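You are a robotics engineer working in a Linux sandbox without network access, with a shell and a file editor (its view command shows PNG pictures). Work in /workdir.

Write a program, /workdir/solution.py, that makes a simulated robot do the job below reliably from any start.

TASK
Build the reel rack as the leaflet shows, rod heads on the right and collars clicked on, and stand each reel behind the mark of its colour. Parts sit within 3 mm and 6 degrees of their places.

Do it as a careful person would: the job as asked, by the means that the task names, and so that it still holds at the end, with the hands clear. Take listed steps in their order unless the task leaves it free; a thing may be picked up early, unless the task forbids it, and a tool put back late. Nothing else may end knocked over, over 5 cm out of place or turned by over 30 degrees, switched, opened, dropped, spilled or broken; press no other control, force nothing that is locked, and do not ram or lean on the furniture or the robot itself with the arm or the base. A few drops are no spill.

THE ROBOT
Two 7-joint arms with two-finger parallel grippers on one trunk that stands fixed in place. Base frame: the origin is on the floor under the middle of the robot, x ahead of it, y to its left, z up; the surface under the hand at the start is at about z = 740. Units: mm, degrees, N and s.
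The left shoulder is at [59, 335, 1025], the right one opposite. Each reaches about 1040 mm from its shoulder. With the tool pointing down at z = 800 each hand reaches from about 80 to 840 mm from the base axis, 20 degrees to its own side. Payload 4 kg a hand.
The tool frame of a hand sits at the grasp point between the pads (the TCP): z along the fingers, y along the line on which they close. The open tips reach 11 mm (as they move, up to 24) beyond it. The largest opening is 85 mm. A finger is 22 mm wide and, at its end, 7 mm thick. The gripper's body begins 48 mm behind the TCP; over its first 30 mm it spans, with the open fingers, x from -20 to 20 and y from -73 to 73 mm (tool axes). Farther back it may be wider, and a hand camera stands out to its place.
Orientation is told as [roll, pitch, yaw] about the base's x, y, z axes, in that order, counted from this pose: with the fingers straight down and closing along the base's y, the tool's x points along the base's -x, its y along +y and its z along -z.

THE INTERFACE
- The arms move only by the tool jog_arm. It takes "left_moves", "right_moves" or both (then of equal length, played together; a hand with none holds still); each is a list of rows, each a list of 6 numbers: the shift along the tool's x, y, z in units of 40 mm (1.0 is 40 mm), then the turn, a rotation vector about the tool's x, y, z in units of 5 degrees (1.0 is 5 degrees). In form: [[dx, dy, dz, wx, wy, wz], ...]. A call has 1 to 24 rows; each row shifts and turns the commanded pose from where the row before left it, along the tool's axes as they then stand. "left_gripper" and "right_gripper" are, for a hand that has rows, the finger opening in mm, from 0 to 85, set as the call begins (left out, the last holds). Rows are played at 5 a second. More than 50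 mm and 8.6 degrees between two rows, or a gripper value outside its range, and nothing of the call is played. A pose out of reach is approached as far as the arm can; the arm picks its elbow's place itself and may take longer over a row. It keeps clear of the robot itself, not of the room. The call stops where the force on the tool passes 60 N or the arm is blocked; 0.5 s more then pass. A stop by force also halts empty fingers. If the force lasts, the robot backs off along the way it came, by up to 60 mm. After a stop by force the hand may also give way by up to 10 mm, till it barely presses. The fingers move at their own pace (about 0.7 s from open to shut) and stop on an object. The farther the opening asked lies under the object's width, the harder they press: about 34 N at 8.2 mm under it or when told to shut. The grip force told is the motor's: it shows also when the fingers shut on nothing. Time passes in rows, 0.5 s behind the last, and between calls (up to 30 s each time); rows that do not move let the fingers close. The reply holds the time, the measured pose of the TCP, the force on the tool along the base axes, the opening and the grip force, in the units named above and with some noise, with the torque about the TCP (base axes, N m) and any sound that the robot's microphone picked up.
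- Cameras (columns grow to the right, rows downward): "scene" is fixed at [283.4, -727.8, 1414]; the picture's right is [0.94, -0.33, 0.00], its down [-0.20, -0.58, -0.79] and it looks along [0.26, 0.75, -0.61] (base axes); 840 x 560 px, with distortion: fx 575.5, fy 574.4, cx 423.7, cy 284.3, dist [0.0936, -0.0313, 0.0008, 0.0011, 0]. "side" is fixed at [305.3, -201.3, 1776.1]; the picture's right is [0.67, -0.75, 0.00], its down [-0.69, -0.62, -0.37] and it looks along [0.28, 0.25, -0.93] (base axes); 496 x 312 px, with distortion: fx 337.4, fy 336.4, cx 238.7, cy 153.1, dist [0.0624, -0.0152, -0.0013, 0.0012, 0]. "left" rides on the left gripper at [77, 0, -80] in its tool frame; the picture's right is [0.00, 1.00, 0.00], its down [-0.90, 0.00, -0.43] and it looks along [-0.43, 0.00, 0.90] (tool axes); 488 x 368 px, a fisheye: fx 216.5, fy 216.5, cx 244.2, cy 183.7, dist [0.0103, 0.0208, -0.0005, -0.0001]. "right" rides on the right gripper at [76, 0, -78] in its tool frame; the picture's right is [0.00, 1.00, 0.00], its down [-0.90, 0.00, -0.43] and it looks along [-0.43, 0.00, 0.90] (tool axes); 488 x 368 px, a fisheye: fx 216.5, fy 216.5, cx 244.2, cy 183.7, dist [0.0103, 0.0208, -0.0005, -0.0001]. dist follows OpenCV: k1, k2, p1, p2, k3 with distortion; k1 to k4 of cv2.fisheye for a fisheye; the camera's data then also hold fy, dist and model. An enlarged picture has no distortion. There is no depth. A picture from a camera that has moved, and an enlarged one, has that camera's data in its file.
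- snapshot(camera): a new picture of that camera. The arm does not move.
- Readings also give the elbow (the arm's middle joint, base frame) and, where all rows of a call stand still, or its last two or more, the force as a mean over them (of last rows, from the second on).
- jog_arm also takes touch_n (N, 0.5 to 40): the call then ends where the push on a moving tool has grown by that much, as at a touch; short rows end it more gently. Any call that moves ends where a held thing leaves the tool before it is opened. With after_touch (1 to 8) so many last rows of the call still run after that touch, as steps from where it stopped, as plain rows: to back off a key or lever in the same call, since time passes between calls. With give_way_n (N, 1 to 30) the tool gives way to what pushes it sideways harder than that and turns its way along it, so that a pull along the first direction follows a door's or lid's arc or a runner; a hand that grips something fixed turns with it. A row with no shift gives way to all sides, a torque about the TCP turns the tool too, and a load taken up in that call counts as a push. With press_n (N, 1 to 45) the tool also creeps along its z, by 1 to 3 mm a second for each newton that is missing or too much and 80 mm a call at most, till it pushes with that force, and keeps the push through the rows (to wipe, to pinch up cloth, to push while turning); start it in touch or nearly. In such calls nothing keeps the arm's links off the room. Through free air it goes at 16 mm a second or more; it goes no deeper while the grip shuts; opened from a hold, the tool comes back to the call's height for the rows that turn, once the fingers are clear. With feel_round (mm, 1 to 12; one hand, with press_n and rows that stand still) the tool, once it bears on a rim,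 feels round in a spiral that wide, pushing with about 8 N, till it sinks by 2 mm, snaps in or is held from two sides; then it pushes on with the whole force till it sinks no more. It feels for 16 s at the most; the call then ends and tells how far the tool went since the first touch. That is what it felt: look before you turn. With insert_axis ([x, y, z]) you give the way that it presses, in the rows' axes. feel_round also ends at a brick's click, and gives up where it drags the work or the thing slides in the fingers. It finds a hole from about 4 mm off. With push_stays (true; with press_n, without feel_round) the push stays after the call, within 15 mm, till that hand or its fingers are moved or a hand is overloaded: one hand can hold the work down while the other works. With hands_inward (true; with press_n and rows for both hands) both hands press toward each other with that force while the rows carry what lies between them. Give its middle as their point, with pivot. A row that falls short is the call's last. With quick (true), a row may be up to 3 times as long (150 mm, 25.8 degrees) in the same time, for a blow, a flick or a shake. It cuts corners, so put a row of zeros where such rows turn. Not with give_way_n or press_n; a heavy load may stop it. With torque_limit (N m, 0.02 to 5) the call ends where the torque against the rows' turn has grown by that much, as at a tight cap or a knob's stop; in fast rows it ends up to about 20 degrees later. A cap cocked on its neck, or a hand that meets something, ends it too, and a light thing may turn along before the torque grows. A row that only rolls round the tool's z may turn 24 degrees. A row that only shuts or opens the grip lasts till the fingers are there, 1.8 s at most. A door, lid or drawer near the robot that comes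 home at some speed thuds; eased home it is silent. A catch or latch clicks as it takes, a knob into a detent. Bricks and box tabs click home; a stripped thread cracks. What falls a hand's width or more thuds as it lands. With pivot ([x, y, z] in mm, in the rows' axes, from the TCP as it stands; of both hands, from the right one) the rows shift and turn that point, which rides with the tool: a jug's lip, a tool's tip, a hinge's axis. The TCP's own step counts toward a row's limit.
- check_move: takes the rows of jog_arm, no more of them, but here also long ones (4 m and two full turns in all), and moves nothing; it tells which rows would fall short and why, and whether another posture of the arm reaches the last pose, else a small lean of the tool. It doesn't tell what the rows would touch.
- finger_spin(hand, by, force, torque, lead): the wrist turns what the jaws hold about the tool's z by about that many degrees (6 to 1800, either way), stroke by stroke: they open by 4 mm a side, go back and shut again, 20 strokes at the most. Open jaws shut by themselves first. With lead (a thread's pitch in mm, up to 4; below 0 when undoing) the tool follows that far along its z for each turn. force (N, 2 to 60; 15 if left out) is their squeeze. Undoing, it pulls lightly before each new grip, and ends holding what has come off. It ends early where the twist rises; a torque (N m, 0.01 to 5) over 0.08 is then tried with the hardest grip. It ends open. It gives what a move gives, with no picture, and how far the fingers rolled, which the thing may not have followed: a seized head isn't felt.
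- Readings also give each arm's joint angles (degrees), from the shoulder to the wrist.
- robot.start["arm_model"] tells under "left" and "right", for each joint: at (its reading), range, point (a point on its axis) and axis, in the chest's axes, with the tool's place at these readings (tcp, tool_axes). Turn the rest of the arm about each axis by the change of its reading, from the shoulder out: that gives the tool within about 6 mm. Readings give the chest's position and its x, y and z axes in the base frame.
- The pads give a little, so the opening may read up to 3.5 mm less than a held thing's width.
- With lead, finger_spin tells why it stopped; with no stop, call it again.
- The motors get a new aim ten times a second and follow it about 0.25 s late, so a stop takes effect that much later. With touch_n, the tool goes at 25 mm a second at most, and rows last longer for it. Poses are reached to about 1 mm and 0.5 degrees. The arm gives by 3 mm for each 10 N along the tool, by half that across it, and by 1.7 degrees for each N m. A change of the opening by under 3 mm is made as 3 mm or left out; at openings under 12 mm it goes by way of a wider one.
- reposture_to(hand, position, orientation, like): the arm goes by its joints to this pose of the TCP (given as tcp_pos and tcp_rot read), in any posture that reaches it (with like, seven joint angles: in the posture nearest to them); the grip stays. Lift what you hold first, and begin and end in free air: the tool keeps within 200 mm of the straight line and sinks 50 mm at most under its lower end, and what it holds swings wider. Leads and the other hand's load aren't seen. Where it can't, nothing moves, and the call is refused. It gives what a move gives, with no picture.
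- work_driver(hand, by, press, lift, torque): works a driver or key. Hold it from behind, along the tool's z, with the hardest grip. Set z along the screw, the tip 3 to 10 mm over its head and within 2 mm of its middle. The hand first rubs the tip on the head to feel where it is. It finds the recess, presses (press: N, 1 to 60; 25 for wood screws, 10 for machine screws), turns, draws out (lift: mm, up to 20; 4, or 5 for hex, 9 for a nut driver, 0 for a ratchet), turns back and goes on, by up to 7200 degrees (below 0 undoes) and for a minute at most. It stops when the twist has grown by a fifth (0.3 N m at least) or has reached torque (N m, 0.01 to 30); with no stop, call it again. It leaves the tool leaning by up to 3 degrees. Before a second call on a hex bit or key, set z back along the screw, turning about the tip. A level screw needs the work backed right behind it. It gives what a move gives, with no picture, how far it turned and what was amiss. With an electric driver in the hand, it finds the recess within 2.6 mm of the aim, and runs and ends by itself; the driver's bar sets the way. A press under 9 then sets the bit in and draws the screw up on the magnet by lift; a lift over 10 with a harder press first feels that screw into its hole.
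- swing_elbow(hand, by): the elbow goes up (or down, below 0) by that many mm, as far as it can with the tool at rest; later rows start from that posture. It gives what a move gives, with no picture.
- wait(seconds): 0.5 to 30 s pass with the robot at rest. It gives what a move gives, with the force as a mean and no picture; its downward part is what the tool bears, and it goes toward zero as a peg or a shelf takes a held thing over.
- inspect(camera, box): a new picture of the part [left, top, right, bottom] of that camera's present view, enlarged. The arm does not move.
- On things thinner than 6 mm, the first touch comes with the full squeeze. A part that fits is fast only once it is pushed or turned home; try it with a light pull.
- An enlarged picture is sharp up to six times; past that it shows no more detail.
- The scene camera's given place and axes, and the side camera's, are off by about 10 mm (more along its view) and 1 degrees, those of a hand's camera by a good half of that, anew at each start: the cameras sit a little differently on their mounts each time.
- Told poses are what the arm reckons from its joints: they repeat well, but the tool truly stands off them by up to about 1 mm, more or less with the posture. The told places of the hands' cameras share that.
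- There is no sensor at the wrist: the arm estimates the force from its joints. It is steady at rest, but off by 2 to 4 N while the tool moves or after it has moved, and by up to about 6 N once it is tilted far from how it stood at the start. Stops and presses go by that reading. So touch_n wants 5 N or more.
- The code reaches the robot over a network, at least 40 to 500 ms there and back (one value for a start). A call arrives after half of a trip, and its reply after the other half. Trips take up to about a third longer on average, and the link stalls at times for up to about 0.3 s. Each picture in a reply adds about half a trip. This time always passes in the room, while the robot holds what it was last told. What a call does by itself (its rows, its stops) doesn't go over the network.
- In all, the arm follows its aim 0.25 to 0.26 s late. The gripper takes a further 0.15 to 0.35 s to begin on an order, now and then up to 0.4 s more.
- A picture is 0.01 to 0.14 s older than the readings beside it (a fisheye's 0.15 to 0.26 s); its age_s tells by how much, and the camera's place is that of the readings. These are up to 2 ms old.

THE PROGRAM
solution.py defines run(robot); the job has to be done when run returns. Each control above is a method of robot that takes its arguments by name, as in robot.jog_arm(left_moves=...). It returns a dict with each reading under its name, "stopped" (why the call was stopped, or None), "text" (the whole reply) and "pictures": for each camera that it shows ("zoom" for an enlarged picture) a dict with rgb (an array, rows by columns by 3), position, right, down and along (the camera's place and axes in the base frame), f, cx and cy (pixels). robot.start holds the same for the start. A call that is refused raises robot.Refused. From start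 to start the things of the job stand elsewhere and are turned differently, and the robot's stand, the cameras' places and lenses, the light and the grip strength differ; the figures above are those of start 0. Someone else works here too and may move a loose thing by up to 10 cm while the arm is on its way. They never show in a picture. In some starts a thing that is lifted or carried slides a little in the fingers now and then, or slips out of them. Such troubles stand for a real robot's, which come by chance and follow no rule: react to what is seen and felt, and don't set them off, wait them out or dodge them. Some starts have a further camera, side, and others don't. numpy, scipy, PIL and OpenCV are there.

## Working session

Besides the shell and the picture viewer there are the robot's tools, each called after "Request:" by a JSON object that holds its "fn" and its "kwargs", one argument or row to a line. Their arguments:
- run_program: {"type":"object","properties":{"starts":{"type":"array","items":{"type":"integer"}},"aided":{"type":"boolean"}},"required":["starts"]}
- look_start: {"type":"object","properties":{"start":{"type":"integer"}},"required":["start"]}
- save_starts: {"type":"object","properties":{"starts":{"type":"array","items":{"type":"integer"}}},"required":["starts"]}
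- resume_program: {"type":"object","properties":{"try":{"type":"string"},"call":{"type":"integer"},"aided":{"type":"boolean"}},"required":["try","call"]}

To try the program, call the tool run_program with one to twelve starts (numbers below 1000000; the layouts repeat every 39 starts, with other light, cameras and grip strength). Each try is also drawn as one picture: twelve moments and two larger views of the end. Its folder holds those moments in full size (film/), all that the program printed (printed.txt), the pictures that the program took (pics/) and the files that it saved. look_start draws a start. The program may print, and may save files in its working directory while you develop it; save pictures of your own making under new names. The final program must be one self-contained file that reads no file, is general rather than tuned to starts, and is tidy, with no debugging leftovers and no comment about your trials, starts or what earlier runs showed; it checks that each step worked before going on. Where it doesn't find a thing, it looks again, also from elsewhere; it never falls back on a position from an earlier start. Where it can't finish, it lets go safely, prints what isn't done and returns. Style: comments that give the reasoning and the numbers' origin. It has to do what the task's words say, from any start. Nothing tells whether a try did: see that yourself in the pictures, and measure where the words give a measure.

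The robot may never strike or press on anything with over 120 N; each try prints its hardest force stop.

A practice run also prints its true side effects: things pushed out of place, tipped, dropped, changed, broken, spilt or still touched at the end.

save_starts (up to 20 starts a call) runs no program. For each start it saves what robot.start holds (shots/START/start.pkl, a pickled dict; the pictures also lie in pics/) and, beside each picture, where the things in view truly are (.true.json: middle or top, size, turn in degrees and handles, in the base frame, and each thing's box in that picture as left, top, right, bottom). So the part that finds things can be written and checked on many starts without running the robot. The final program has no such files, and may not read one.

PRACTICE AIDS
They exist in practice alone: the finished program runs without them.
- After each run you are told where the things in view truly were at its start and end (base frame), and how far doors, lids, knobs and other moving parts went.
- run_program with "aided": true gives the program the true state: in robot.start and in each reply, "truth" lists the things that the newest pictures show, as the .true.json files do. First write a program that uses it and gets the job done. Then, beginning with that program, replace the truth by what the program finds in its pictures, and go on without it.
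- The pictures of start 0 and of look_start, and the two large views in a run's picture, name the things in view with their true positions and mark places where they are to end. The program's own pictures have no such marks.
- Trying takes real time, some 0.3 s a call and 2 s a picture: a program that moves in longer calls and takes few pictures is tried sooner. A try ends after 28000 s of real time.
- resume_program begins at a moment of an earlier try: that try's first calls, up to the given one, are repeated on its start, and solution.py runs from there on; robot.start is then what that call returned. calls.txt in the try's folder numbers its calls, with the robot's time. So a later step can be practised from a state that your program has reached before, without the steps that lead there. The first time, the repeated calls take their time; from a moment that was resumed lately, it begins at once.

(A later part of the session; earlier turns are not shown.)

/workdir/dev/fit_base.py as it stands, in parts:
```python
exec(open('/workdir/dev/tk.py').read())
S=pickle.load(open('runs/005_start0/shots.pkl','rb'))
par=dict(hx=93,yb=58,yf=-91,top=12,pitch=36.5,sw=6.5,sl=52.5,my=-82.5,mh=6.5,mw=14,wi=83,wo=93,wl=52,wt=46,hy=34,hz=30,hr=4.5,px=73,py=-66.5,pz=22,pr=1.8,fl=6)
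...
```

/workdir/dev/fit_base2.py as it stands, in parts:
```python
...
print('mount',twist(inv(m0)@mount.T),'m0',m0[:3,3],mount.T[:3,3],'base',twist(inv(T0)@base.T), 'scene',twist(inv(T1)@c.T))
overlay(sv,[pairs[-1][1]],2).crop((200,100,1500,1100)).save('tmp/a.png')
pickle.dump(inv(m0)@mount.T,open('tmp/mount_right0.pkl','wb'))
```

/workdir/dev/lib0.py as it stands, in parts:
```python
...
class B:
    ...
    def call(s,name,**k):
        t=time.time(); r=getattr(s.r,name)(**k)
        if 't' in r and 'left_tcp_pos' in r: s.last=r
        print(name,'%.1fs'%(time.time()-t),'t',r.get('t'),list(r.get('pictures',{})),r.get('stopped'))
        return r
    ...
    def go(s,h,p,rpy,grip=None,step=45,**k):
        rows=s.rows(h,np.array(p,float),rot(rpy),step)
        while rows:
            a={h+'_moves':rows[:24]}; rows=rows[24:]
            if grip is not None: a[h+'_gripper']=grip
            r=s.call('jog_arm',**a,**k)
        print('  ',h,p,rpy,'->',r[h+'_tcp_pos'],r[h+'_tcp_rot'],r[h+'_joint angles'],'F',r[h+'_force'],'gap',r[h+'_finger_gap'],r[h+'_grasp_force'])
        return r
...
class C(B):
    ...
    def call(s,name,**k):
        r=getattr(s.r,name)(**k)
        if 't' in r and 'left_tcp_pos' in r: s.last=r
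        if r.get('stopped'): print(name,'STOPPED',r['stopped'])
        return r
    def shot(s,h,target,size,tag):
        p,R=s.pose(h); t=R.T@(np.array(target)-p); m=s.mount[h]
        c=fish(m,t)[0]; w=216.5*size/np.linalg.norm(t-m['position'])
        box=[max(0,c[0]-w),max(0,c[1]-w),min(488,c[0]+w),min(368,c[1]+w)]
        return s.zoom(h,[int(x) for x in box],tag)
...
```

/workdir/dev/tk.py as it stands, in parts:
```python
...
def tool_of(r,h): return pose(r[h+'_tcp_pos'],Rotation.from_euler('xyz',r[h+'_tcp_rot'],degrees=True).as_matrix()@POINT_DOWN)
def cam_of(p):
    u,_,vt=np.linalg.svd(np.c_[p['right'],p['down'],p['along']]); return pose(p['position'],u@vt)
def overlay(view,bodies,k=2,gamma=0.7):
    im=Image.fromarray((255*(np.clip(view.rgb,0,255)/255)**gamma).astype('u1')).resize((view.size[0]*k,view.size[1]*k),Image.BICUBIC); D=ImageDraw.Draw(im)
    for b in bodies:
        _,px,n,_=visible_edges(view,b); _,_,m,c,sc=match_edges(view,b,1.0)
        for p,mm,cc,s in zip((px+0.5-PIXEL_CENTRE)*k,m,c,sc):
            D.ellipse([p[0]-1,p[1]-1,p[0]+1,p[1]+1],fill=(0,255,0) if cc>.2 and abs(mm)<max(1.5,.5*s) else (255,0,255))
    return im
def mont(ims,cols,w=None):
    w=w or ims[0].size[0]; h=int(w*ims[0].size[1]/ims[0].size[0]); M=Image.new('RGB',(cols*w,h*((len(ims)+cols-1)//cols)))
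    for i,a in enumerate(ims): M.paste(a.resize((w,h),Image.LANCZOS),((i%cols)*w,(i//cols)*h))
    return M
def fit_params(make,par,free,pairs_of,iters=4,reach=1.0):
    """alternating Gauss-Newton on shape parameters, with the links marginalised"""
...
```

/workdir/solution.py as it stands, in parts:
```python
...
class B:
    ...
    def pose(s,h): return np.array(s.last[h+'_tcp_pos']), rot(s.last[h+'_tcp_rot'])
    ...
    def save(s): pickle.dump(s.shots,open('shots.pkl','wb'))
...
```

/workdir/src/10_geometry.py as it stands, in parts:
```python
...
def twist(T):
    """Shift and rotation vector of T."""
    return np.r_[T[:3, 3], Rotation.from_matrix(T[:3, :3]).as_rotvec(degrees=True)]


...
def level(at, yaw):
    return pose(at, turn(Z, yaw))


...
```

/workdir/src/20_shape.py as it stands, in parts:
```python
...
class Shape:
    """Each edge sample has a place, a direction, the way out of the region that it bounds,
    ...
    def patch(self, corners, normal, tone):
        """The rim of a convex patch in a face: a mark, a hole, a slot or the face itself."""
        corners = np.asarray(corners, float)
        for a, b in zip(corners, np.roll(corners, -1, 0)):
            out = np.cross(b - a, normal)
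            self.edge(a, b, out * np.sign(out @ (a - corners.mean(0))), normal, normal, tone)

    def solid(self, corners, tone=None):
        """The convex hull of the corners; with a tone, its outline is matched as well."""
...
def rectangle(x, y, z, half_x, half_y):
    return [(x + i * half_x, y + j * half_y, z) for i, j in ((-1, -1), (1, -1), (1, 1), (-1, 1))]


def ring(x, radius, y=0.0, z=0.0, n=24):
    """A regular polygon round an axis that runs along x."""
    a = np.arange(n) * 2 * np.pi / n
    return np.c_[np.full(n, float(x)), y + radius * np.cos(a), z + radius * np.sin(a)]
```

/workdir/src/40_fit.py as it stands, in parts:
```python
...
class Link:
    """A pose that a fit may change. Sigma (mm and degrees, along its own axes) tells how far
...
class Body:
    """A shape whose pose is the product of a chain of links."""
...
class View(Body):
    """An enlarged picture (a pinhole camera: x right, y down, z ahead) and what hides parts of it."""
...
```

```bash
cd /workdir
cat > dev/fit_parts.py <<'EOF'
exec(open('/workdir/dev/tk.py').read())
S=pickle.load(open('runs/005_start0/shots.pkl','rb'))
m0=inv(tool_of(S[0]['read'],'right'))@cam_of(S[0]['pic'])
mount=Link(m0@pickle.load(open('tmp/mount_right0.pkl','rb')))
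def V(i): return View(S[i]['pic'],[Link(cam_of(S[i]['pic'])@inv(m0),[.5,.5,.3,.05,.05,.05]),mount],[])
ims=[]
# rod: x from the head's inner face to the tip
par=dict(hl=20,hr=9,r=4,L=197,cone=7,tr=2)
def make(p):
    g=type('P',(),p); s=Shape(3)
    s.solid([ring(-g.hl,g.hr),ring(0,g.hr)],'orange')
    s.solid([ring(0,g.r),ring(g.L-g.cone,g.r),ring(g.L,g.tr)],'dark')
    return s
views=[V(i) for i in range(10,16)]
L=[Link(level([x,y,758],114)@pose([-88.5,0,0]),[2,2,.5,.01,.2,1]) for x,y in((538,-313),(583,-291))]
def pairs_of(s): return [(v,Body(s,l)) for v in views for l in L]
fit(pairs_of(make(par)),(3,2,1.5))
fit_params(make,par,list(par),pairs_of,4,2.); P=fit_params(make,par,list(par),pairs_of,3,.8)
for l in L: print(twist(inv(l.first)@l.T))
ims+=[overlay(views[i],[P[2*i][1],P[2*i+1][1]]) for i in (0,4,5)]
# guide
par=dict(hl=82,w=7,h=12,H=20,t=8,pitch=36.7,t2=8)
def make(p):
    g=type('P',(),p); s=Shape(2.5)
    s.solid(box([-g.hl,g.hl],[-g.w,g.w],[0,g.h]),'dark')
    for i in range(-2,3):
        lo,hi=i*g.pitch-g.t,i*g.pitch+g.t
        if i==-2: lo=-g.hl; hi=i*g.pitch+g.t2
        if i==2: hi=g.hl; lo=i*g.pitch-g.t2
        s.solid(box([lo,hi],[-g.w,g.w],[g.h-1,g.H]))
        s.patch(rectangle((lo+hi)/2,0,g.H,(hi-lo)/2,g.w),Z,'any')
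    return s
views=[V(i) for i in (16,17,4,1)]
L=Link(level([640,-14,740],-79),[2,2,.3,.01,.01,1])
def pairs_of(s): return [(v,Body(s,L)) for v in views[:2]]
fit(pairs_of(make(par)),(2,1.5))
fr=['hl','w','h','t','t2']
fit_params(make,par,fr,pairs_of,4,2.); P=fit_params(make,par,fr,pairs_of,3,.8); print(twist(inv(L.first)@L.T))
ims+=[overlay(*[P[1][0],[P[1][1]]])]
# collar
par=dict(hl=8.5,R=9.8)
def make(p):
    g=type('P',(),p); s=Shape(1.5); s.solid([ring(-g.hl,g.R,n=6),ring(g.hl,g.R,n=6)],'orange'); return s
views=[V(i) for i in (18,19,17,1)]
L=Link(level([723,31,748.6],61),[2,2,.3,.01,.01,3])
def pairs_of(s): return [(v,Body(s,L)) for v in views]
fit(pairs_of(make(par)),(3,2,1.5))
fit_params(make,par,list(par),pairs_of,4,2.); P=fit_params(make,par,list(par),pairs_of,3,.8); print(twist(inv(L.first)@L.T))
ims+=[overlay(*[P[0][0],[P[0][1]]])]
# fingers
par=dict(y0=42.6,th=7,w=11,tip=11,c=3,ln=37.5)
def make(p):
    g=type('P',(),p); s=Shape(1.5)
    for k in(-1,1):
        prof=[(g.w,g.tip-g.ln),(g.w,g.tip-g.c),(g.w-.293*g.c,g.tip-.293*g.c),(g.w-g.c,g.tip)]
        s.solid([(j*x,k*y,z) for x,z in prof for j in(-1,1) for y in(g.y0,g.y0+g.th)],'dark')
    keep=(s.samples[:,2]>-18)&((np.abs(s.samples[:,1])<g.y0+g.th-.1)|(s.samples[:,2]>6))
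    s.samples,s.tones=s.samples[keep],s.tones[keep]
    return s
views=[V(i) for i in (1,4,5,13,17,9)]
def pairs_of(s): return [(v,Body(s,v.chain[0])) for v in views]
fr=['y0','th','w','tip','c']
fit_params(make,par,fr,pairs_of,4,2.); P=fit_params(make,par,fr,pairs_of,3,.8)
ims+=[overlay(*[P[1][0],[P[1][1]]],gamma=.4)]
mont(ims,3,650).save('tmp/a.png')
EOF
time python3 dev/fit_parts.py
```

```text
rms px 0.95 agree [0.51 0.26 0.21 0.16 0.57 0.42 0.6  0.15 0.57 0.13 0.03 0.55]
hl=19.56(0.24) hr=8.83(0.06) r=4.10(0.03) L=198.94(0.54) cone=8.47(0.43) tr=0.55(0.26)
rms px 0.52 agree [0.52 0.26 0.18 0.22 0.47 0.46 0.6  0.15 0.55 0.13 0.28 0.39]
hl=19.18(0.31) hr=8.90(0.07) r=4.12(0.04) L=198.93(0.58) cone=8.78(0.48) tr=0.42(0.29)
[-0.81 -3.33  0.08 -0.   -0.09  1.92]
[-1.24 -0.92 -0.62  0.    0.3   0.76]
rms px 0.44 agree [0.98 0.96]
hl=82.18(0.14) w=7.12(0.04) h=11.43(0.23) t=8.32(0.06) t2=8.16(0.13)
rms px 0.36 agree [0.98 0.96]
hl=82.19(0.14) w=7.17(0.04) h=11.10(0.25) t=8.30(0.06) t2=8.16(0.13)
[-0.1   0.59 -0.06  0.    0.    0.38]
rms px 0.74 agree [1.   1.   0.77 0.77]
hl=8.28(0.02) R=9.96(0.03)
rms px 0.50 agree [1.   1.   0.77 0.77]
hl=8.28(0.02) R=9.95(0.03)
[-0.04 -0.26  0.04 -0.    0.   16.06]
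rms px 0.28 agree [1.   1.   0.99 1.   1.   0.89]
y0=42.16(0.04) th=6.97(0.13) w=10.48(0.10) tip=9.16(0.11) c=3.64(0.32)
rms px 0.23 agree [1.   1.   0.99 1.   1.   0.89]
y0=42.16(0.04) th=6.98(0.14) w=10.47(0.10) tip=9.15(0.12) c=3.61(0.33)
real	0m3.312s
user	0m4.594s
sys	0m0.088s
```

View /workdir/tmp/a.png

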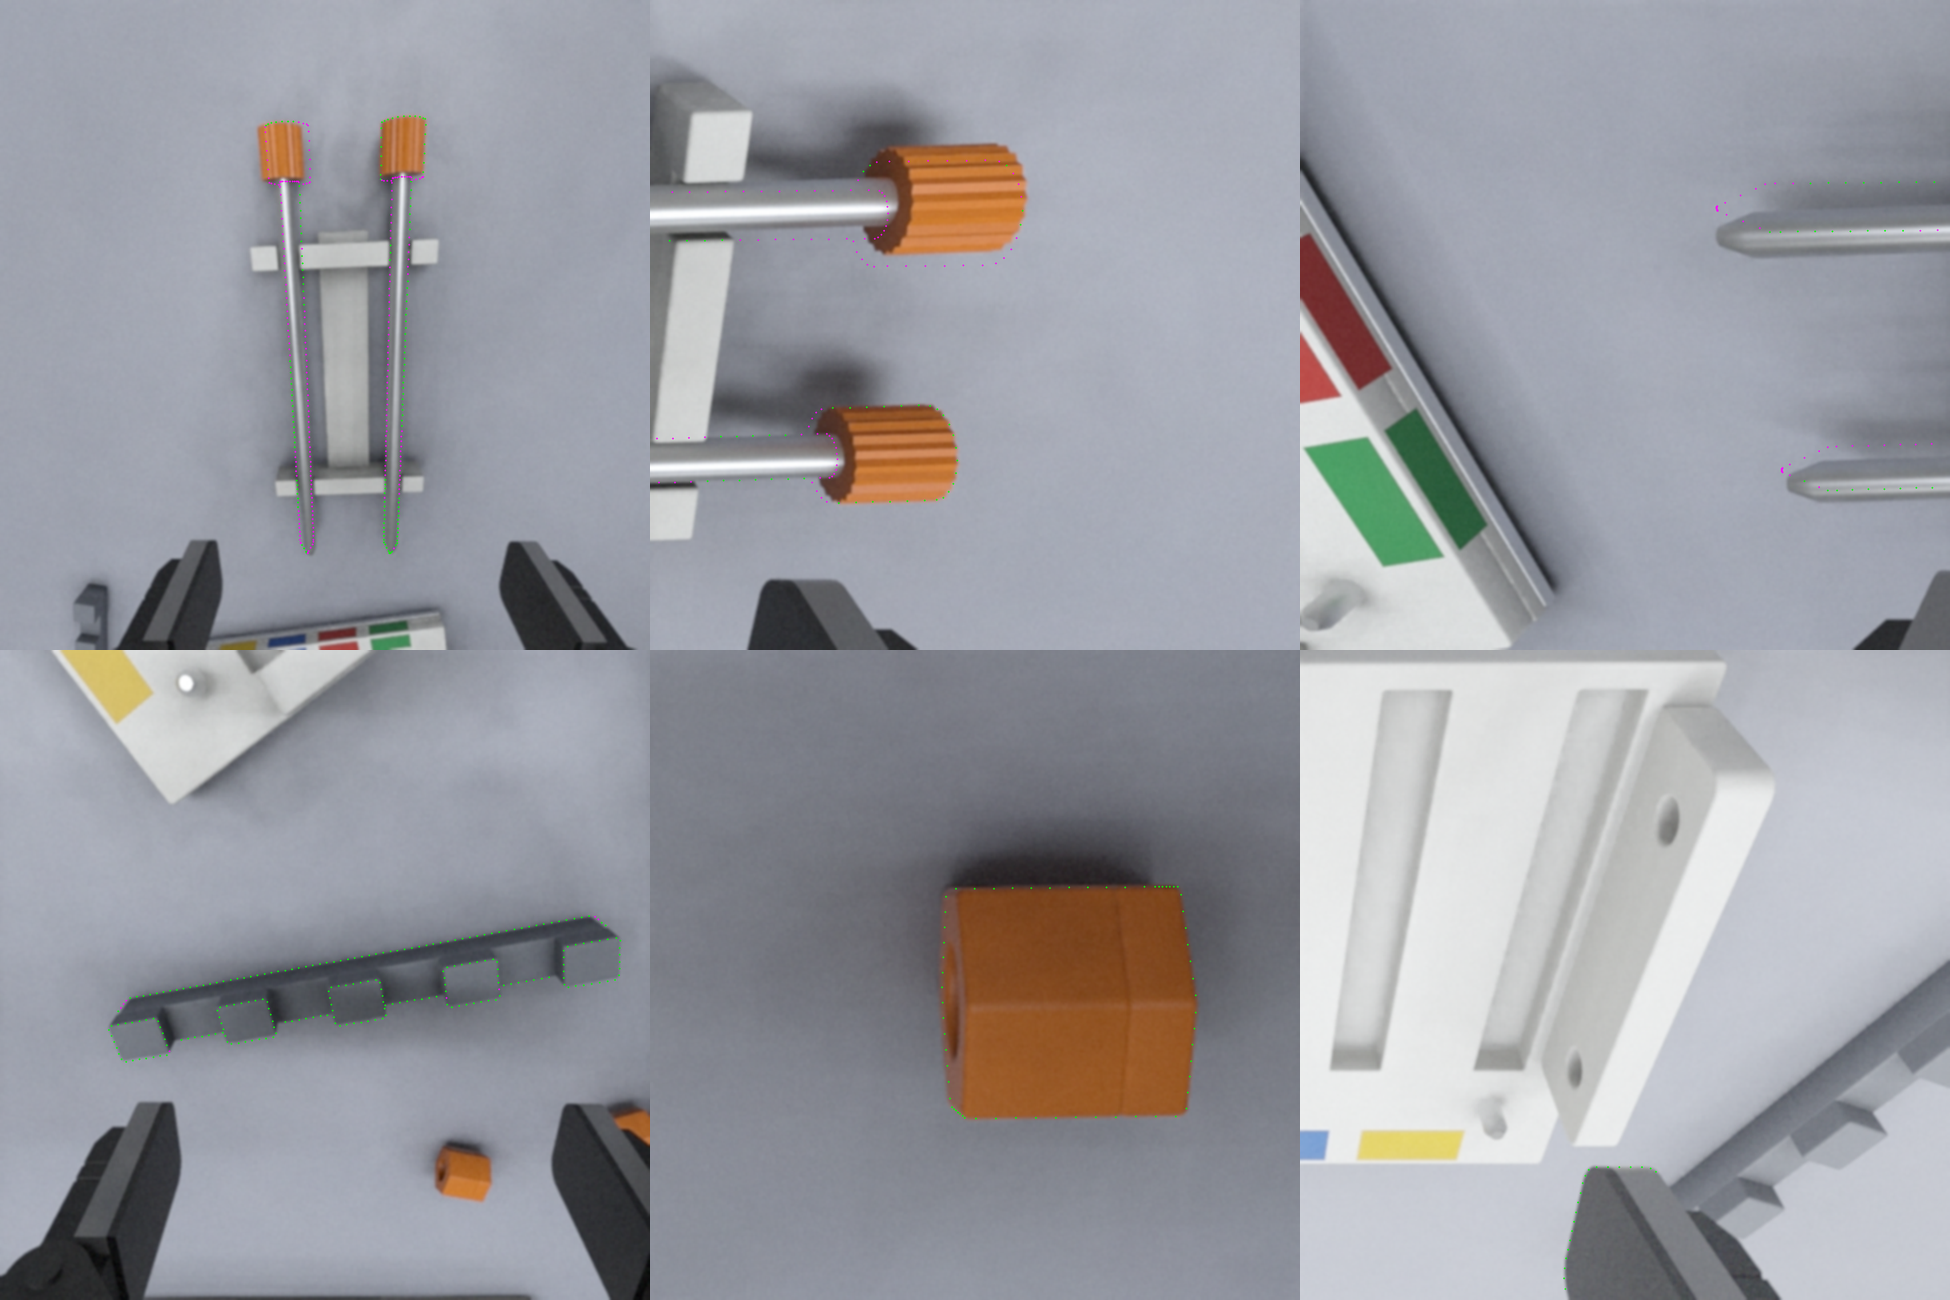

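```bash
cd /workdir
cat dev/lib0.py > solution.py; cat >> solution.py <<'EOF'
def run(robot):
    b=C(robot); h='right'
    tr=[t for t in robot.start['truth'] if 'base' in t['name']][0]
    def rd(tag,h='right'):
        r=b.last; print(tag,r['t'],r[h+'_tcp_pos'],r[h+'_tcp_rot'],'F',r[h+'_force'],r.get(h+'_mean force'),'M',r[h+'_moment'],r[h+'_finger_gap'],r[h+'_grasp_force'],[k for k in r if 'sound' in k])
    def jog(rows,h='right',**k):
        b.call('jog_arm',**{h+'_moves':[[float(x) for x in r] for r in rows]},**k)
    if tr['yaw']==34:
        b.go(h,[400,-300,900],[0,0,-90])
        for i in range(2): b.call('wait',seconds=.5); rd('wait')
        for d in (0,.2,.2,.2,-.3,-.3,1,-1):
            jog([[d/40,d/40,d/40,0,0,0]]); rd('step %g'%d)
        for d in (.2,.2,-.4):
            jog([[0,0,0,d/5,d/5,d/5]]); rd('turn %g'%d)
        jog([[1,0,0,0,0,0]]); rd('40'); jog([[0]*6]); rd('0'); jog([[0]*6]); rd('0'); jog([[-1,0,0,0,0,0]]+[[0]*6]*2); rd('back')
        b.go(h,[400,-300,800],[0,0,-90],grip=0)
        jog([[0,0,.125,0,0,0]]*10,touch_n=5); rd('touch'); b.call('wait',seconds=.5); rd('wait')
        for i in range(3): jog([[0,0,.025,0,0,0]]+[[0]*6]*2); rd('1 down')
        jog([[0]*6]*2); rd('0')
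        jog([[0,0,-.125,0,0,0]]+[[0]*6]*2); rd('5 up')
        jog([[0,0,-.125,0,0,0]]+[[0]*6]*2); rd('5 up')
        jog([[0,0,.025,0,0,0]]*15,touch_n=5); rd('touch slow'); b.call('wait',seconds=.5); rd('wait')
        b.go(h,[450,-150,930],[0,0,-90],grip=20)
        b.go('left',[450,200,950],[0,0,130]); b.go('left',[450,200,950],[0,0,270])
        b.go('left',[450,120,900],[0,-50,270])
        b.shot('left',[450,-150,990],130,'side')
        b.go(h,[450,-150,930],[0,0,-180]); b.shot('left',[450,-150,990],130,'side'); b.shot('left',[450,-150,940],45,'side')
        b.go(h,[450,-150,930],[0,0,-180],grip=0); b.call('wait',seconds=1); b.shot('left',[450,-150,940],45,'side')
    else:
        a=np.radians(tr['yaw']); ex=np.array([np.cos(a),np.sin(a),0]); ey=np.array([-np.sin(a),np.cos(a),0]); c=np.array(tr['centre'])
        yaw=tr['yaw']-90
        p=c+88*ex+5*ey
        b.go(h,[*p[:2],900],[0,0,yaw],grip=18); b.go(h,[*p[:2],820],[0,0,yaw]); b.go(h,[*p[:2],788],[0,0,yaw],step=8,touch_n=6); b.call('wait',seconds=.5); rd('down')
        jog([[0]*6]*4,right_gripper=0); rd('shut')
        for i in range(3):
            jog([[0,0,-.25,0,0,0]]+[[0]*6]*3); rd('up'); b.shot(h,c,110,'held')
            print([t for t in b.call('snapshot',camera='scene')['truth'] if 'base' in t['name']])
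        jog([[0,0,.125,0,0,0]]*7,touch_n=6); rd('down'); jog([[0]*6]*4,right_gripper=18)
        b.go(h,[*p[:2],850],[0,0,yaw])
        p=c+ey*0
        b.go(h,[*p[:2],850],[0,0,yaw],grip=66); b.go(h,[*p[:2],780],[0,0,yaw]); b.shot(h,c,110,'slot'); 
        b.go(h,[*p[:2],769.5],[0,0,yaw],step=3,touch_n=6); rd('down')
        jog([[0]*6]*4,right_gripper=0); rd('shut')
        for i in range(3):
            jog([[0,0,-.25,0,0,0]]+[[0]*6]*3); rd('up'); b.shot(h,c,110,'held')
            print([t for t in b.call('snapshot',camera='scene')['truth'] if 'base' in t['name']])
        b.go(h,[400,-130,799],[0,0,yaw],step=20)
        jog([[0,0,.125,0,0,0]]*7,touch_n=6); rd('down'); jog([[0]*6]*4,right_gripper=66)
        b.go(h,[400,-130,900],[0,0,yaw])
    b.save()
EOF
```

```text
(no output)
```

Request:
{"fn": "run_program", "kwargs": {
  "starts": [0,6],
  "aided": true
}}

```text
start 0: the program ran to its end; ended at 58 s after 40 calls; force stops 0; side effects: none; picture: runs/006_start0/film.png
truly, at the start (base frame, mm): reel rack base middle [461.0, -59.0, 763.0], turned 34.0 degrees; black divider middle [560.0, 359.0, 771.0], turned -59.0 degrees; black divider middle [401.0, 211.0, 771.0], turned -76.0 degrees; black divider middle [396.0, 125.0, 771.0], turned -70.0 degrees; black divider middle [535.0, 210.0, 771.0], turned -117.0 degrees; black divider middle [546.0, 101.0, 771.0], turned -68.0 degrees; steel rod middle [538.0, -313.0, 758.0], turned 24.0 degrees; steel rod middle [583.0, -291.0, 758.0], turned 24.0 degrees; grey tape guide middle [640.0, -14.0, 750.0], turned -79.0 degrees; blue reel middle [695.0, 312.0, 793.0], turned 42.0 degrees; yellow reel middle [700.0, 261.0, 793.0], turned 42.0 degrees; red reel middle [705.0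, 211.0, 793.0], turned 42.0 degrees; green reel middle [710.0, 160.0, 793.0], turned 42.0 degrees; orange collar middle [703.0, 92.0, 749.0], turned 94.0 degrees; orange collar middle [723.0, 31.0, 749.0], turned 61.0 degrees; blue servo middle [507.0, 437.0, 757.0], turned -93.0 degrees
truly, at the end (base frame, mm): reel rack base middle [461.0, -59.0, 763.0], turned 34.0 degrees; black divider middle [560.0, 359.0, 771.0], turned -59.0 degrees; black divider middle [401.0, 211.0, 771.0], turned -76.0 degrees; black divider middle [396.0, 125.0, 771.0], turned -70.0 degrees; black divider middle [535.0, 210.0, 771.0], turned -117.0 degrees; black divider middle [546.0, 101.0, 771.0], turned -68.0 degrees; steel rod middle [538.0, -313.0, 758.0], turned 24.0 degrees; steel rod middle [583.0, -291.0, 758.0], turned 24.0 degrees; grey tape guide middle [640.0, -14.0, 750.0], turned -79.0 degrees; blue reel middle [695.0, 312.0, 793.0], turned 42.0 degrees; yellow reel middle [700.0, 261.0, 793.0], turned 42.0 degrees; red reel middle [705.0, 211.0, 793.0], turned 42.0 degrees; green reel middle [710.0, 160.0, 793.0], turned 42.0 degrees; orange collar middle [703.0, 92.0, 749.0], turned 94.0 degrees; orange collar middle [723.0, 31.0, 749.0], turned 61.0 degrees; rod rest middle [561.0, -302.0, 750.0], turned -64.0 degrees
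hanged by as much as was asked; the commanded pose now lies on the row's line, as far along as the tool got
touch 24.7 [400.0, -299.7, 764.0] [-0.2, -0.1, -90.1] F [-0.5, 0.1, 1.8] None M [0.0, -0.09, 0.04] 0.0 27.7 []
wait 26.0 [400.0, -299.9, 764.0] [-0.2, -0.1, -90.1] F [-0.5, 0.1, 0.8] [-0.46, 0.14, 0.66] M [-0.03, -0.1, 0.06] 0.0 26.7 []
1 down 27.3 [400.0, -299.9, 764.0] [-0.1, -0.1, -90.1] F [-0.8, -0.2, 2.9] [-0.8, -0.22, 2.97] M [-0.01, -0.09, 0.07] 0.0 27.3 []
1 down 28.7 [400.0, -299.9, 763.9] [-0.1, -0.1, -90.1] F [-1.2, -0.4, 5.6] [-1.28, -0.3, 5.63] M [0.01, -0.08, 0.06] 0.0 27.6 []
1 down 30.1 [400.0, -299.9, 763.9] [-0.1, -0.1, -90.1] F [-1.7, -0.4, 8.1] [-1.76, -0.37, 8.21] M [0.01, -0.07, 0.05] 0.0 27.2 []
0 31.2 [400.0, -299.9, 763.9] [-0.1, -0.1, -90.1] F [-1.8, -0.5, 8.2] [-1.71, -0.41, 8.15] M [0.01, -0.08, 0.06] 0.0 27.1 []
5 up 32.6 [400.3, -300.1, 765.9] [-0.1, -0.1, -90.2] F [-0.8, -0.6, -0.6] [-0.73, -0.48, -0.52] M [0.01, -0.17, -0.08] 0.0 27.1 []
5 up 33.9 [399.7, -300.2, 770.5] [-0.1, -0.1, -90.2] F [-0.5, -0.3, -2.3] [-0.59, -0.4, -2.07] M [-0.04, -0.12, -0.12] 0.0 27.3 []
jog_arm STOPPED stopped in row 9 (right hand): the force on the tool changed by as much as was asked; the commanded pose now lies on the row's line, as far along as the tool got
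touch slow 36.5 [400.4, -299.7, 763.9] [-0.2, -0.1, -90.1] F [-1.1, 0.3, 0.2] None M [-0.08, -0.21, -0.04] 0.0 27.3 []
wait 37.8 [400.5, -299.8, 763.9] [-0.2, -0.1, -90.1] F [-1.1, 0.4, -0.1] [-1.14, 0.38, 0.02] M [-0.11, -0.21, -0.05] 0.0 27.1 []
   right [450, -150, 930] [0, 0, -90] -> [448.9, -150.0, 930.7] [0.3, -0.2, -89.8] [7.7, 25.2, -24.2, 99.5, 12.3, 57.6, 53.7] F [-0.3, 0.2, -1.8] gap 20.0 0.1
   left [450, 200, 950] [0, 0, 130] -> [450.0, 199.9, 950.2] [0.1, -0.1, 129.9] [16.9, 19.8, -1.8, 101.1, 0.7, 59.2, 31.1] F [-0.6, 0.9, 1.1] gap 85.2 0.0
   left [450, 200, 950] [0, 0, 270] -> [449.7, 200.2, 951.2] [0.1, -0.1, -89.8] [39.5, 20.5, 28.7, 102.1, -11.3, 60.2, -96.8] F [-0.2, 0.8, 0.6] gap 85.2 0.1
   left [450, 120, 900] [0, -50, 270] -> [450.2, 119.7, 899.7] [0.3, -49.6, -90.6] [2.3, 34.1, 8.7, 116.4, -66.8, 61.9, -33.3] F [-0.6, 0.9, 0.7] gap 85.2 0.0
   right [450, -150, 930] [0, 0, -180] -> [449.5, -150.2, 929.8] [-0.2, -0.2, 179.9] [22.4, 23.4, -2.8, 99.8, 1.0, 57.0, -25.6] F [-1.0, 0.2, -1.9] gap 20.0 0.2
   right [450, -150, 930] [0, 0, -180] -> [450.6, -150.4, 929.8] [0.0, 0.3, -179.9] [22.6, 23.3, -2.7, 100.0, 1.4, 56.5, -25.8] F [-1.3, 0.3, -1.3] gap 0.0 26.9

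start 6: the program ran to its end; ended at 43 s after 35 calls; force stops 0; side effects: none; picture: runs/006_start6/film.png
truly, at the start (base frame, mm): reel rack base middle [439.0, -51.0, 763.0], turned -25.0 degrees; black divider middle [499.0, 305.0, 771.0], turned -75.0 degrees; black divider middle [490.0, 242.0, 771.0], turned -95.0 degrees; black divider middle [472.0, 190.0, 771.0], turned -89.0 degrees; black divider middle [485.0, 155.0, 771.0], turned -87.0 degrees; black divider middle [493.0, 83.0, 771.0], turned -96.0 degrees; steel rod middle [538.0, -370.0, 758.0], turned -12.0 degrees; steel rod middle [588.0, -379.0, 758.0], turned -12.0 degrees; grey tape guide middle [605.0, -54.0, 750.0], turned -83.0 degrees; blue reel middle [662.0, 292.0, 793.0], turned 38.0 degrees; yellow reel middle [663.0, 241.0, 793.0], turned 38.0 degrees; red reel middle [665.0, 190.0, 793.0], turned 38.0 degrees; green reel middle [667.0, 139.0, 793.0], turned 38.0 degrees; orange collar middle [675.0, -116.0, 749.0], turned 107.0 degrees; orange collar middle [603.0, 63.0, 749.0], turned 48.0 degrees; blue servo middle [507.0, 387.0, 757.0], turned -93.0 degrees
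truly, at the end (base frame, mm): reel rack base middle [399.0, -130.0, 763.0], turned -25.0 degrees; black divider middle [499.0, 305.0, 771.0], turned -75.0 degrees; black divider middle [490.0, 242.0, 771.0], turned -95.0 degrees; black divider middle [472.0, 190.0, 771.0], turned -89.0 degrees; black divider middle [485.0, 155.0, 771.0], turned -87.0 degrees; black divider middle [493.0, 83.0, 771.0], turned -96.0 degrees; steel rod middle [538.0, -370.0, 758.0], turned -12.0 degrees; steel rod middle [588.0, -379.0, 758.0], turned -12.0 degrees; grey tape guide middle [605.0, -54.0, 750.0], turned -83.0 degrees; blue reel middle [662.0, 292.0, 793.0], turned 38.0 degrees; yellow reel middle [663.0, 241.0, 793.0], turned 38.0 degrees; red reel middle [665.0, 190.0, 793.0], turned 38.0 degrees; green reel middle [667.0, 139.0, 793.0], turned 38.0 degrees; orange collar middle [675.0, -116.0, 749.0], turned 107.0 degrees; orange collar middle [603.0, 63.0, 749.0], turned 48.0 degrees; blue servo middle [507.0, 387.0, 757.0], turned -93.0 degrees
-1.4, -1.8] None M [0.37, 0.37, 0.15] 10.1 40.3 []
   right [np.float64(520.8681765679287), np.float64(-83.6588680979983), 850] [0, 0, -115.0] -> [520.7, -84.0, 849.4] [0.1, 0.2, -115.2] [12.2, 43.2, -27.0, 86.3, 22.1, 55.7, 19.4] F [0.7, -0.3, -0.6] gap 17.6 0.1
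   right [np.float64(439.0), np.float64(-51.0), 850] [0, 0, -115.0] -> [438.5, -51.4, 850.3] [-0.1, -0.1, -114.9] [18.7, 37.8, -27.2, 97.1, 21.3, 50.4, 10.4] F [1.4, -0.8, 1.4] gap 65.9 0.1
   right [np.float64(439.0), np.float64(-51.0), 780] [0, 0, -115.0] -> [439.5, -50.7, 780.1] [-0.1, -0.1, -114.8] [21.3, 44.6, -23.3, 99.9, 25.0, 40.9, 7.4] F [1.6, -0.9, 0.0] gap 65.9 0.1
   right [np.float64(439.0), np.float64(-51.0), 769.5] [0, 0, -115.0] -> [439.2, -50.8, 769.2] [-0.1, -0.1, -114.8] [21.7, 45.6, -22.6, 100.4, 25.7, 39.2, 6.8] F [1.6, -1.4, 0.6] gap 65.9 0.1
down 26.8 [439.2, -50.8, 769.2] [-0.1, -0.1, -114.8] F [1.6, -1.4, 0.6] None M [0.15, 0.39, 0.04] 65.9 0.1 []
shut 28.9 [439.2, -51.1, 770.2] [0.1, 0.0, -114.7] F [3.2, -1.6, 3.9] [3.04, -1.73, 1.59] M [0.5, 1.07, 0.4] 60.5 39.3 []
up 30.5 [439.0, -51.5, 779.1] [0.3, -0.1, -114.8] F [1.4, -2.6, -7.1] [1.24, -2.58, -6.78] M [0.23, 0.43, -0.17] 60.5 39.3 []
[{'name': 'reel rack base', 'centre': [439.0, -52.0, 772.0], 'size': [186.0, 149.0, 46.0], 'yaw': -25.0, 'tilt': 0, 'foot_top_z': [749.0, 795.0]}]
up 32.7 [438.8, -51.6, 789.1] [0.3, -0.1, -114.8] F [1.5, -2.4, -6.4] [1.44, -2.59, -6.29] M [0.33, 0.31, 0.01] 60.5 39.4 []
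[{'name': 'reel rack base', 'centre': [438.0, -52.0, 782.0], 'size': [186.0, 149.0, 46.0], 'yaw': -25.0, 'tilt': 0, 'foot_top_z': [759.0, 805.0]}]
up 35.0 [438.5, -51.5, 799.3] [0.3, -0.1, -114.8] F [1.4, -2.3, -7.0] [1.32, -2.3, -6.59] M [0.28, 0.17, -0.01] 60.5 39.1 []
[{'name': 'reel rack base', 'centre': [438.0, -52.0, 792.0], 'size': [186.0, 149.0, 46.0], 'yaw': -25.0, 'tilt': 0, 'foot_top_z': [769.0, 815.0]}]
   right [400, -130, 799] [0, 0, -115.0] -> [399.5, -129.4, 799.0] [-0.1, 0.2, -115.3] [13.2, 36.0, -24.1, 114.8, 24.9, 34.1, 10.7] F [-0.5, 0.3, -5.1] gap 60.5 39.6
jog_arm STOPPED stopped in row 7 (right hand): the force on the tool changed by as much as was asked; the commanded pose now lies on the row's line, as far along as the tool got
down 39.7 [399.2, -129.8, 770.2] [0.1, 0.1, -115.3] F [1.0, -1.3, -6.0] None M [0.19, 0.3, 0.01] 60.5 39.5 []
   right [400, -130, 900] [0, 0, -115.0] -> [399.8, -129.8, 899.4] [0.1, 0.0, -115.2] [7.7, 25.4, -30.9, 108.3, 16.6, 50.7, 17.9] F [1.0, -0.5, 0.9] gap 65.9 0.0
```

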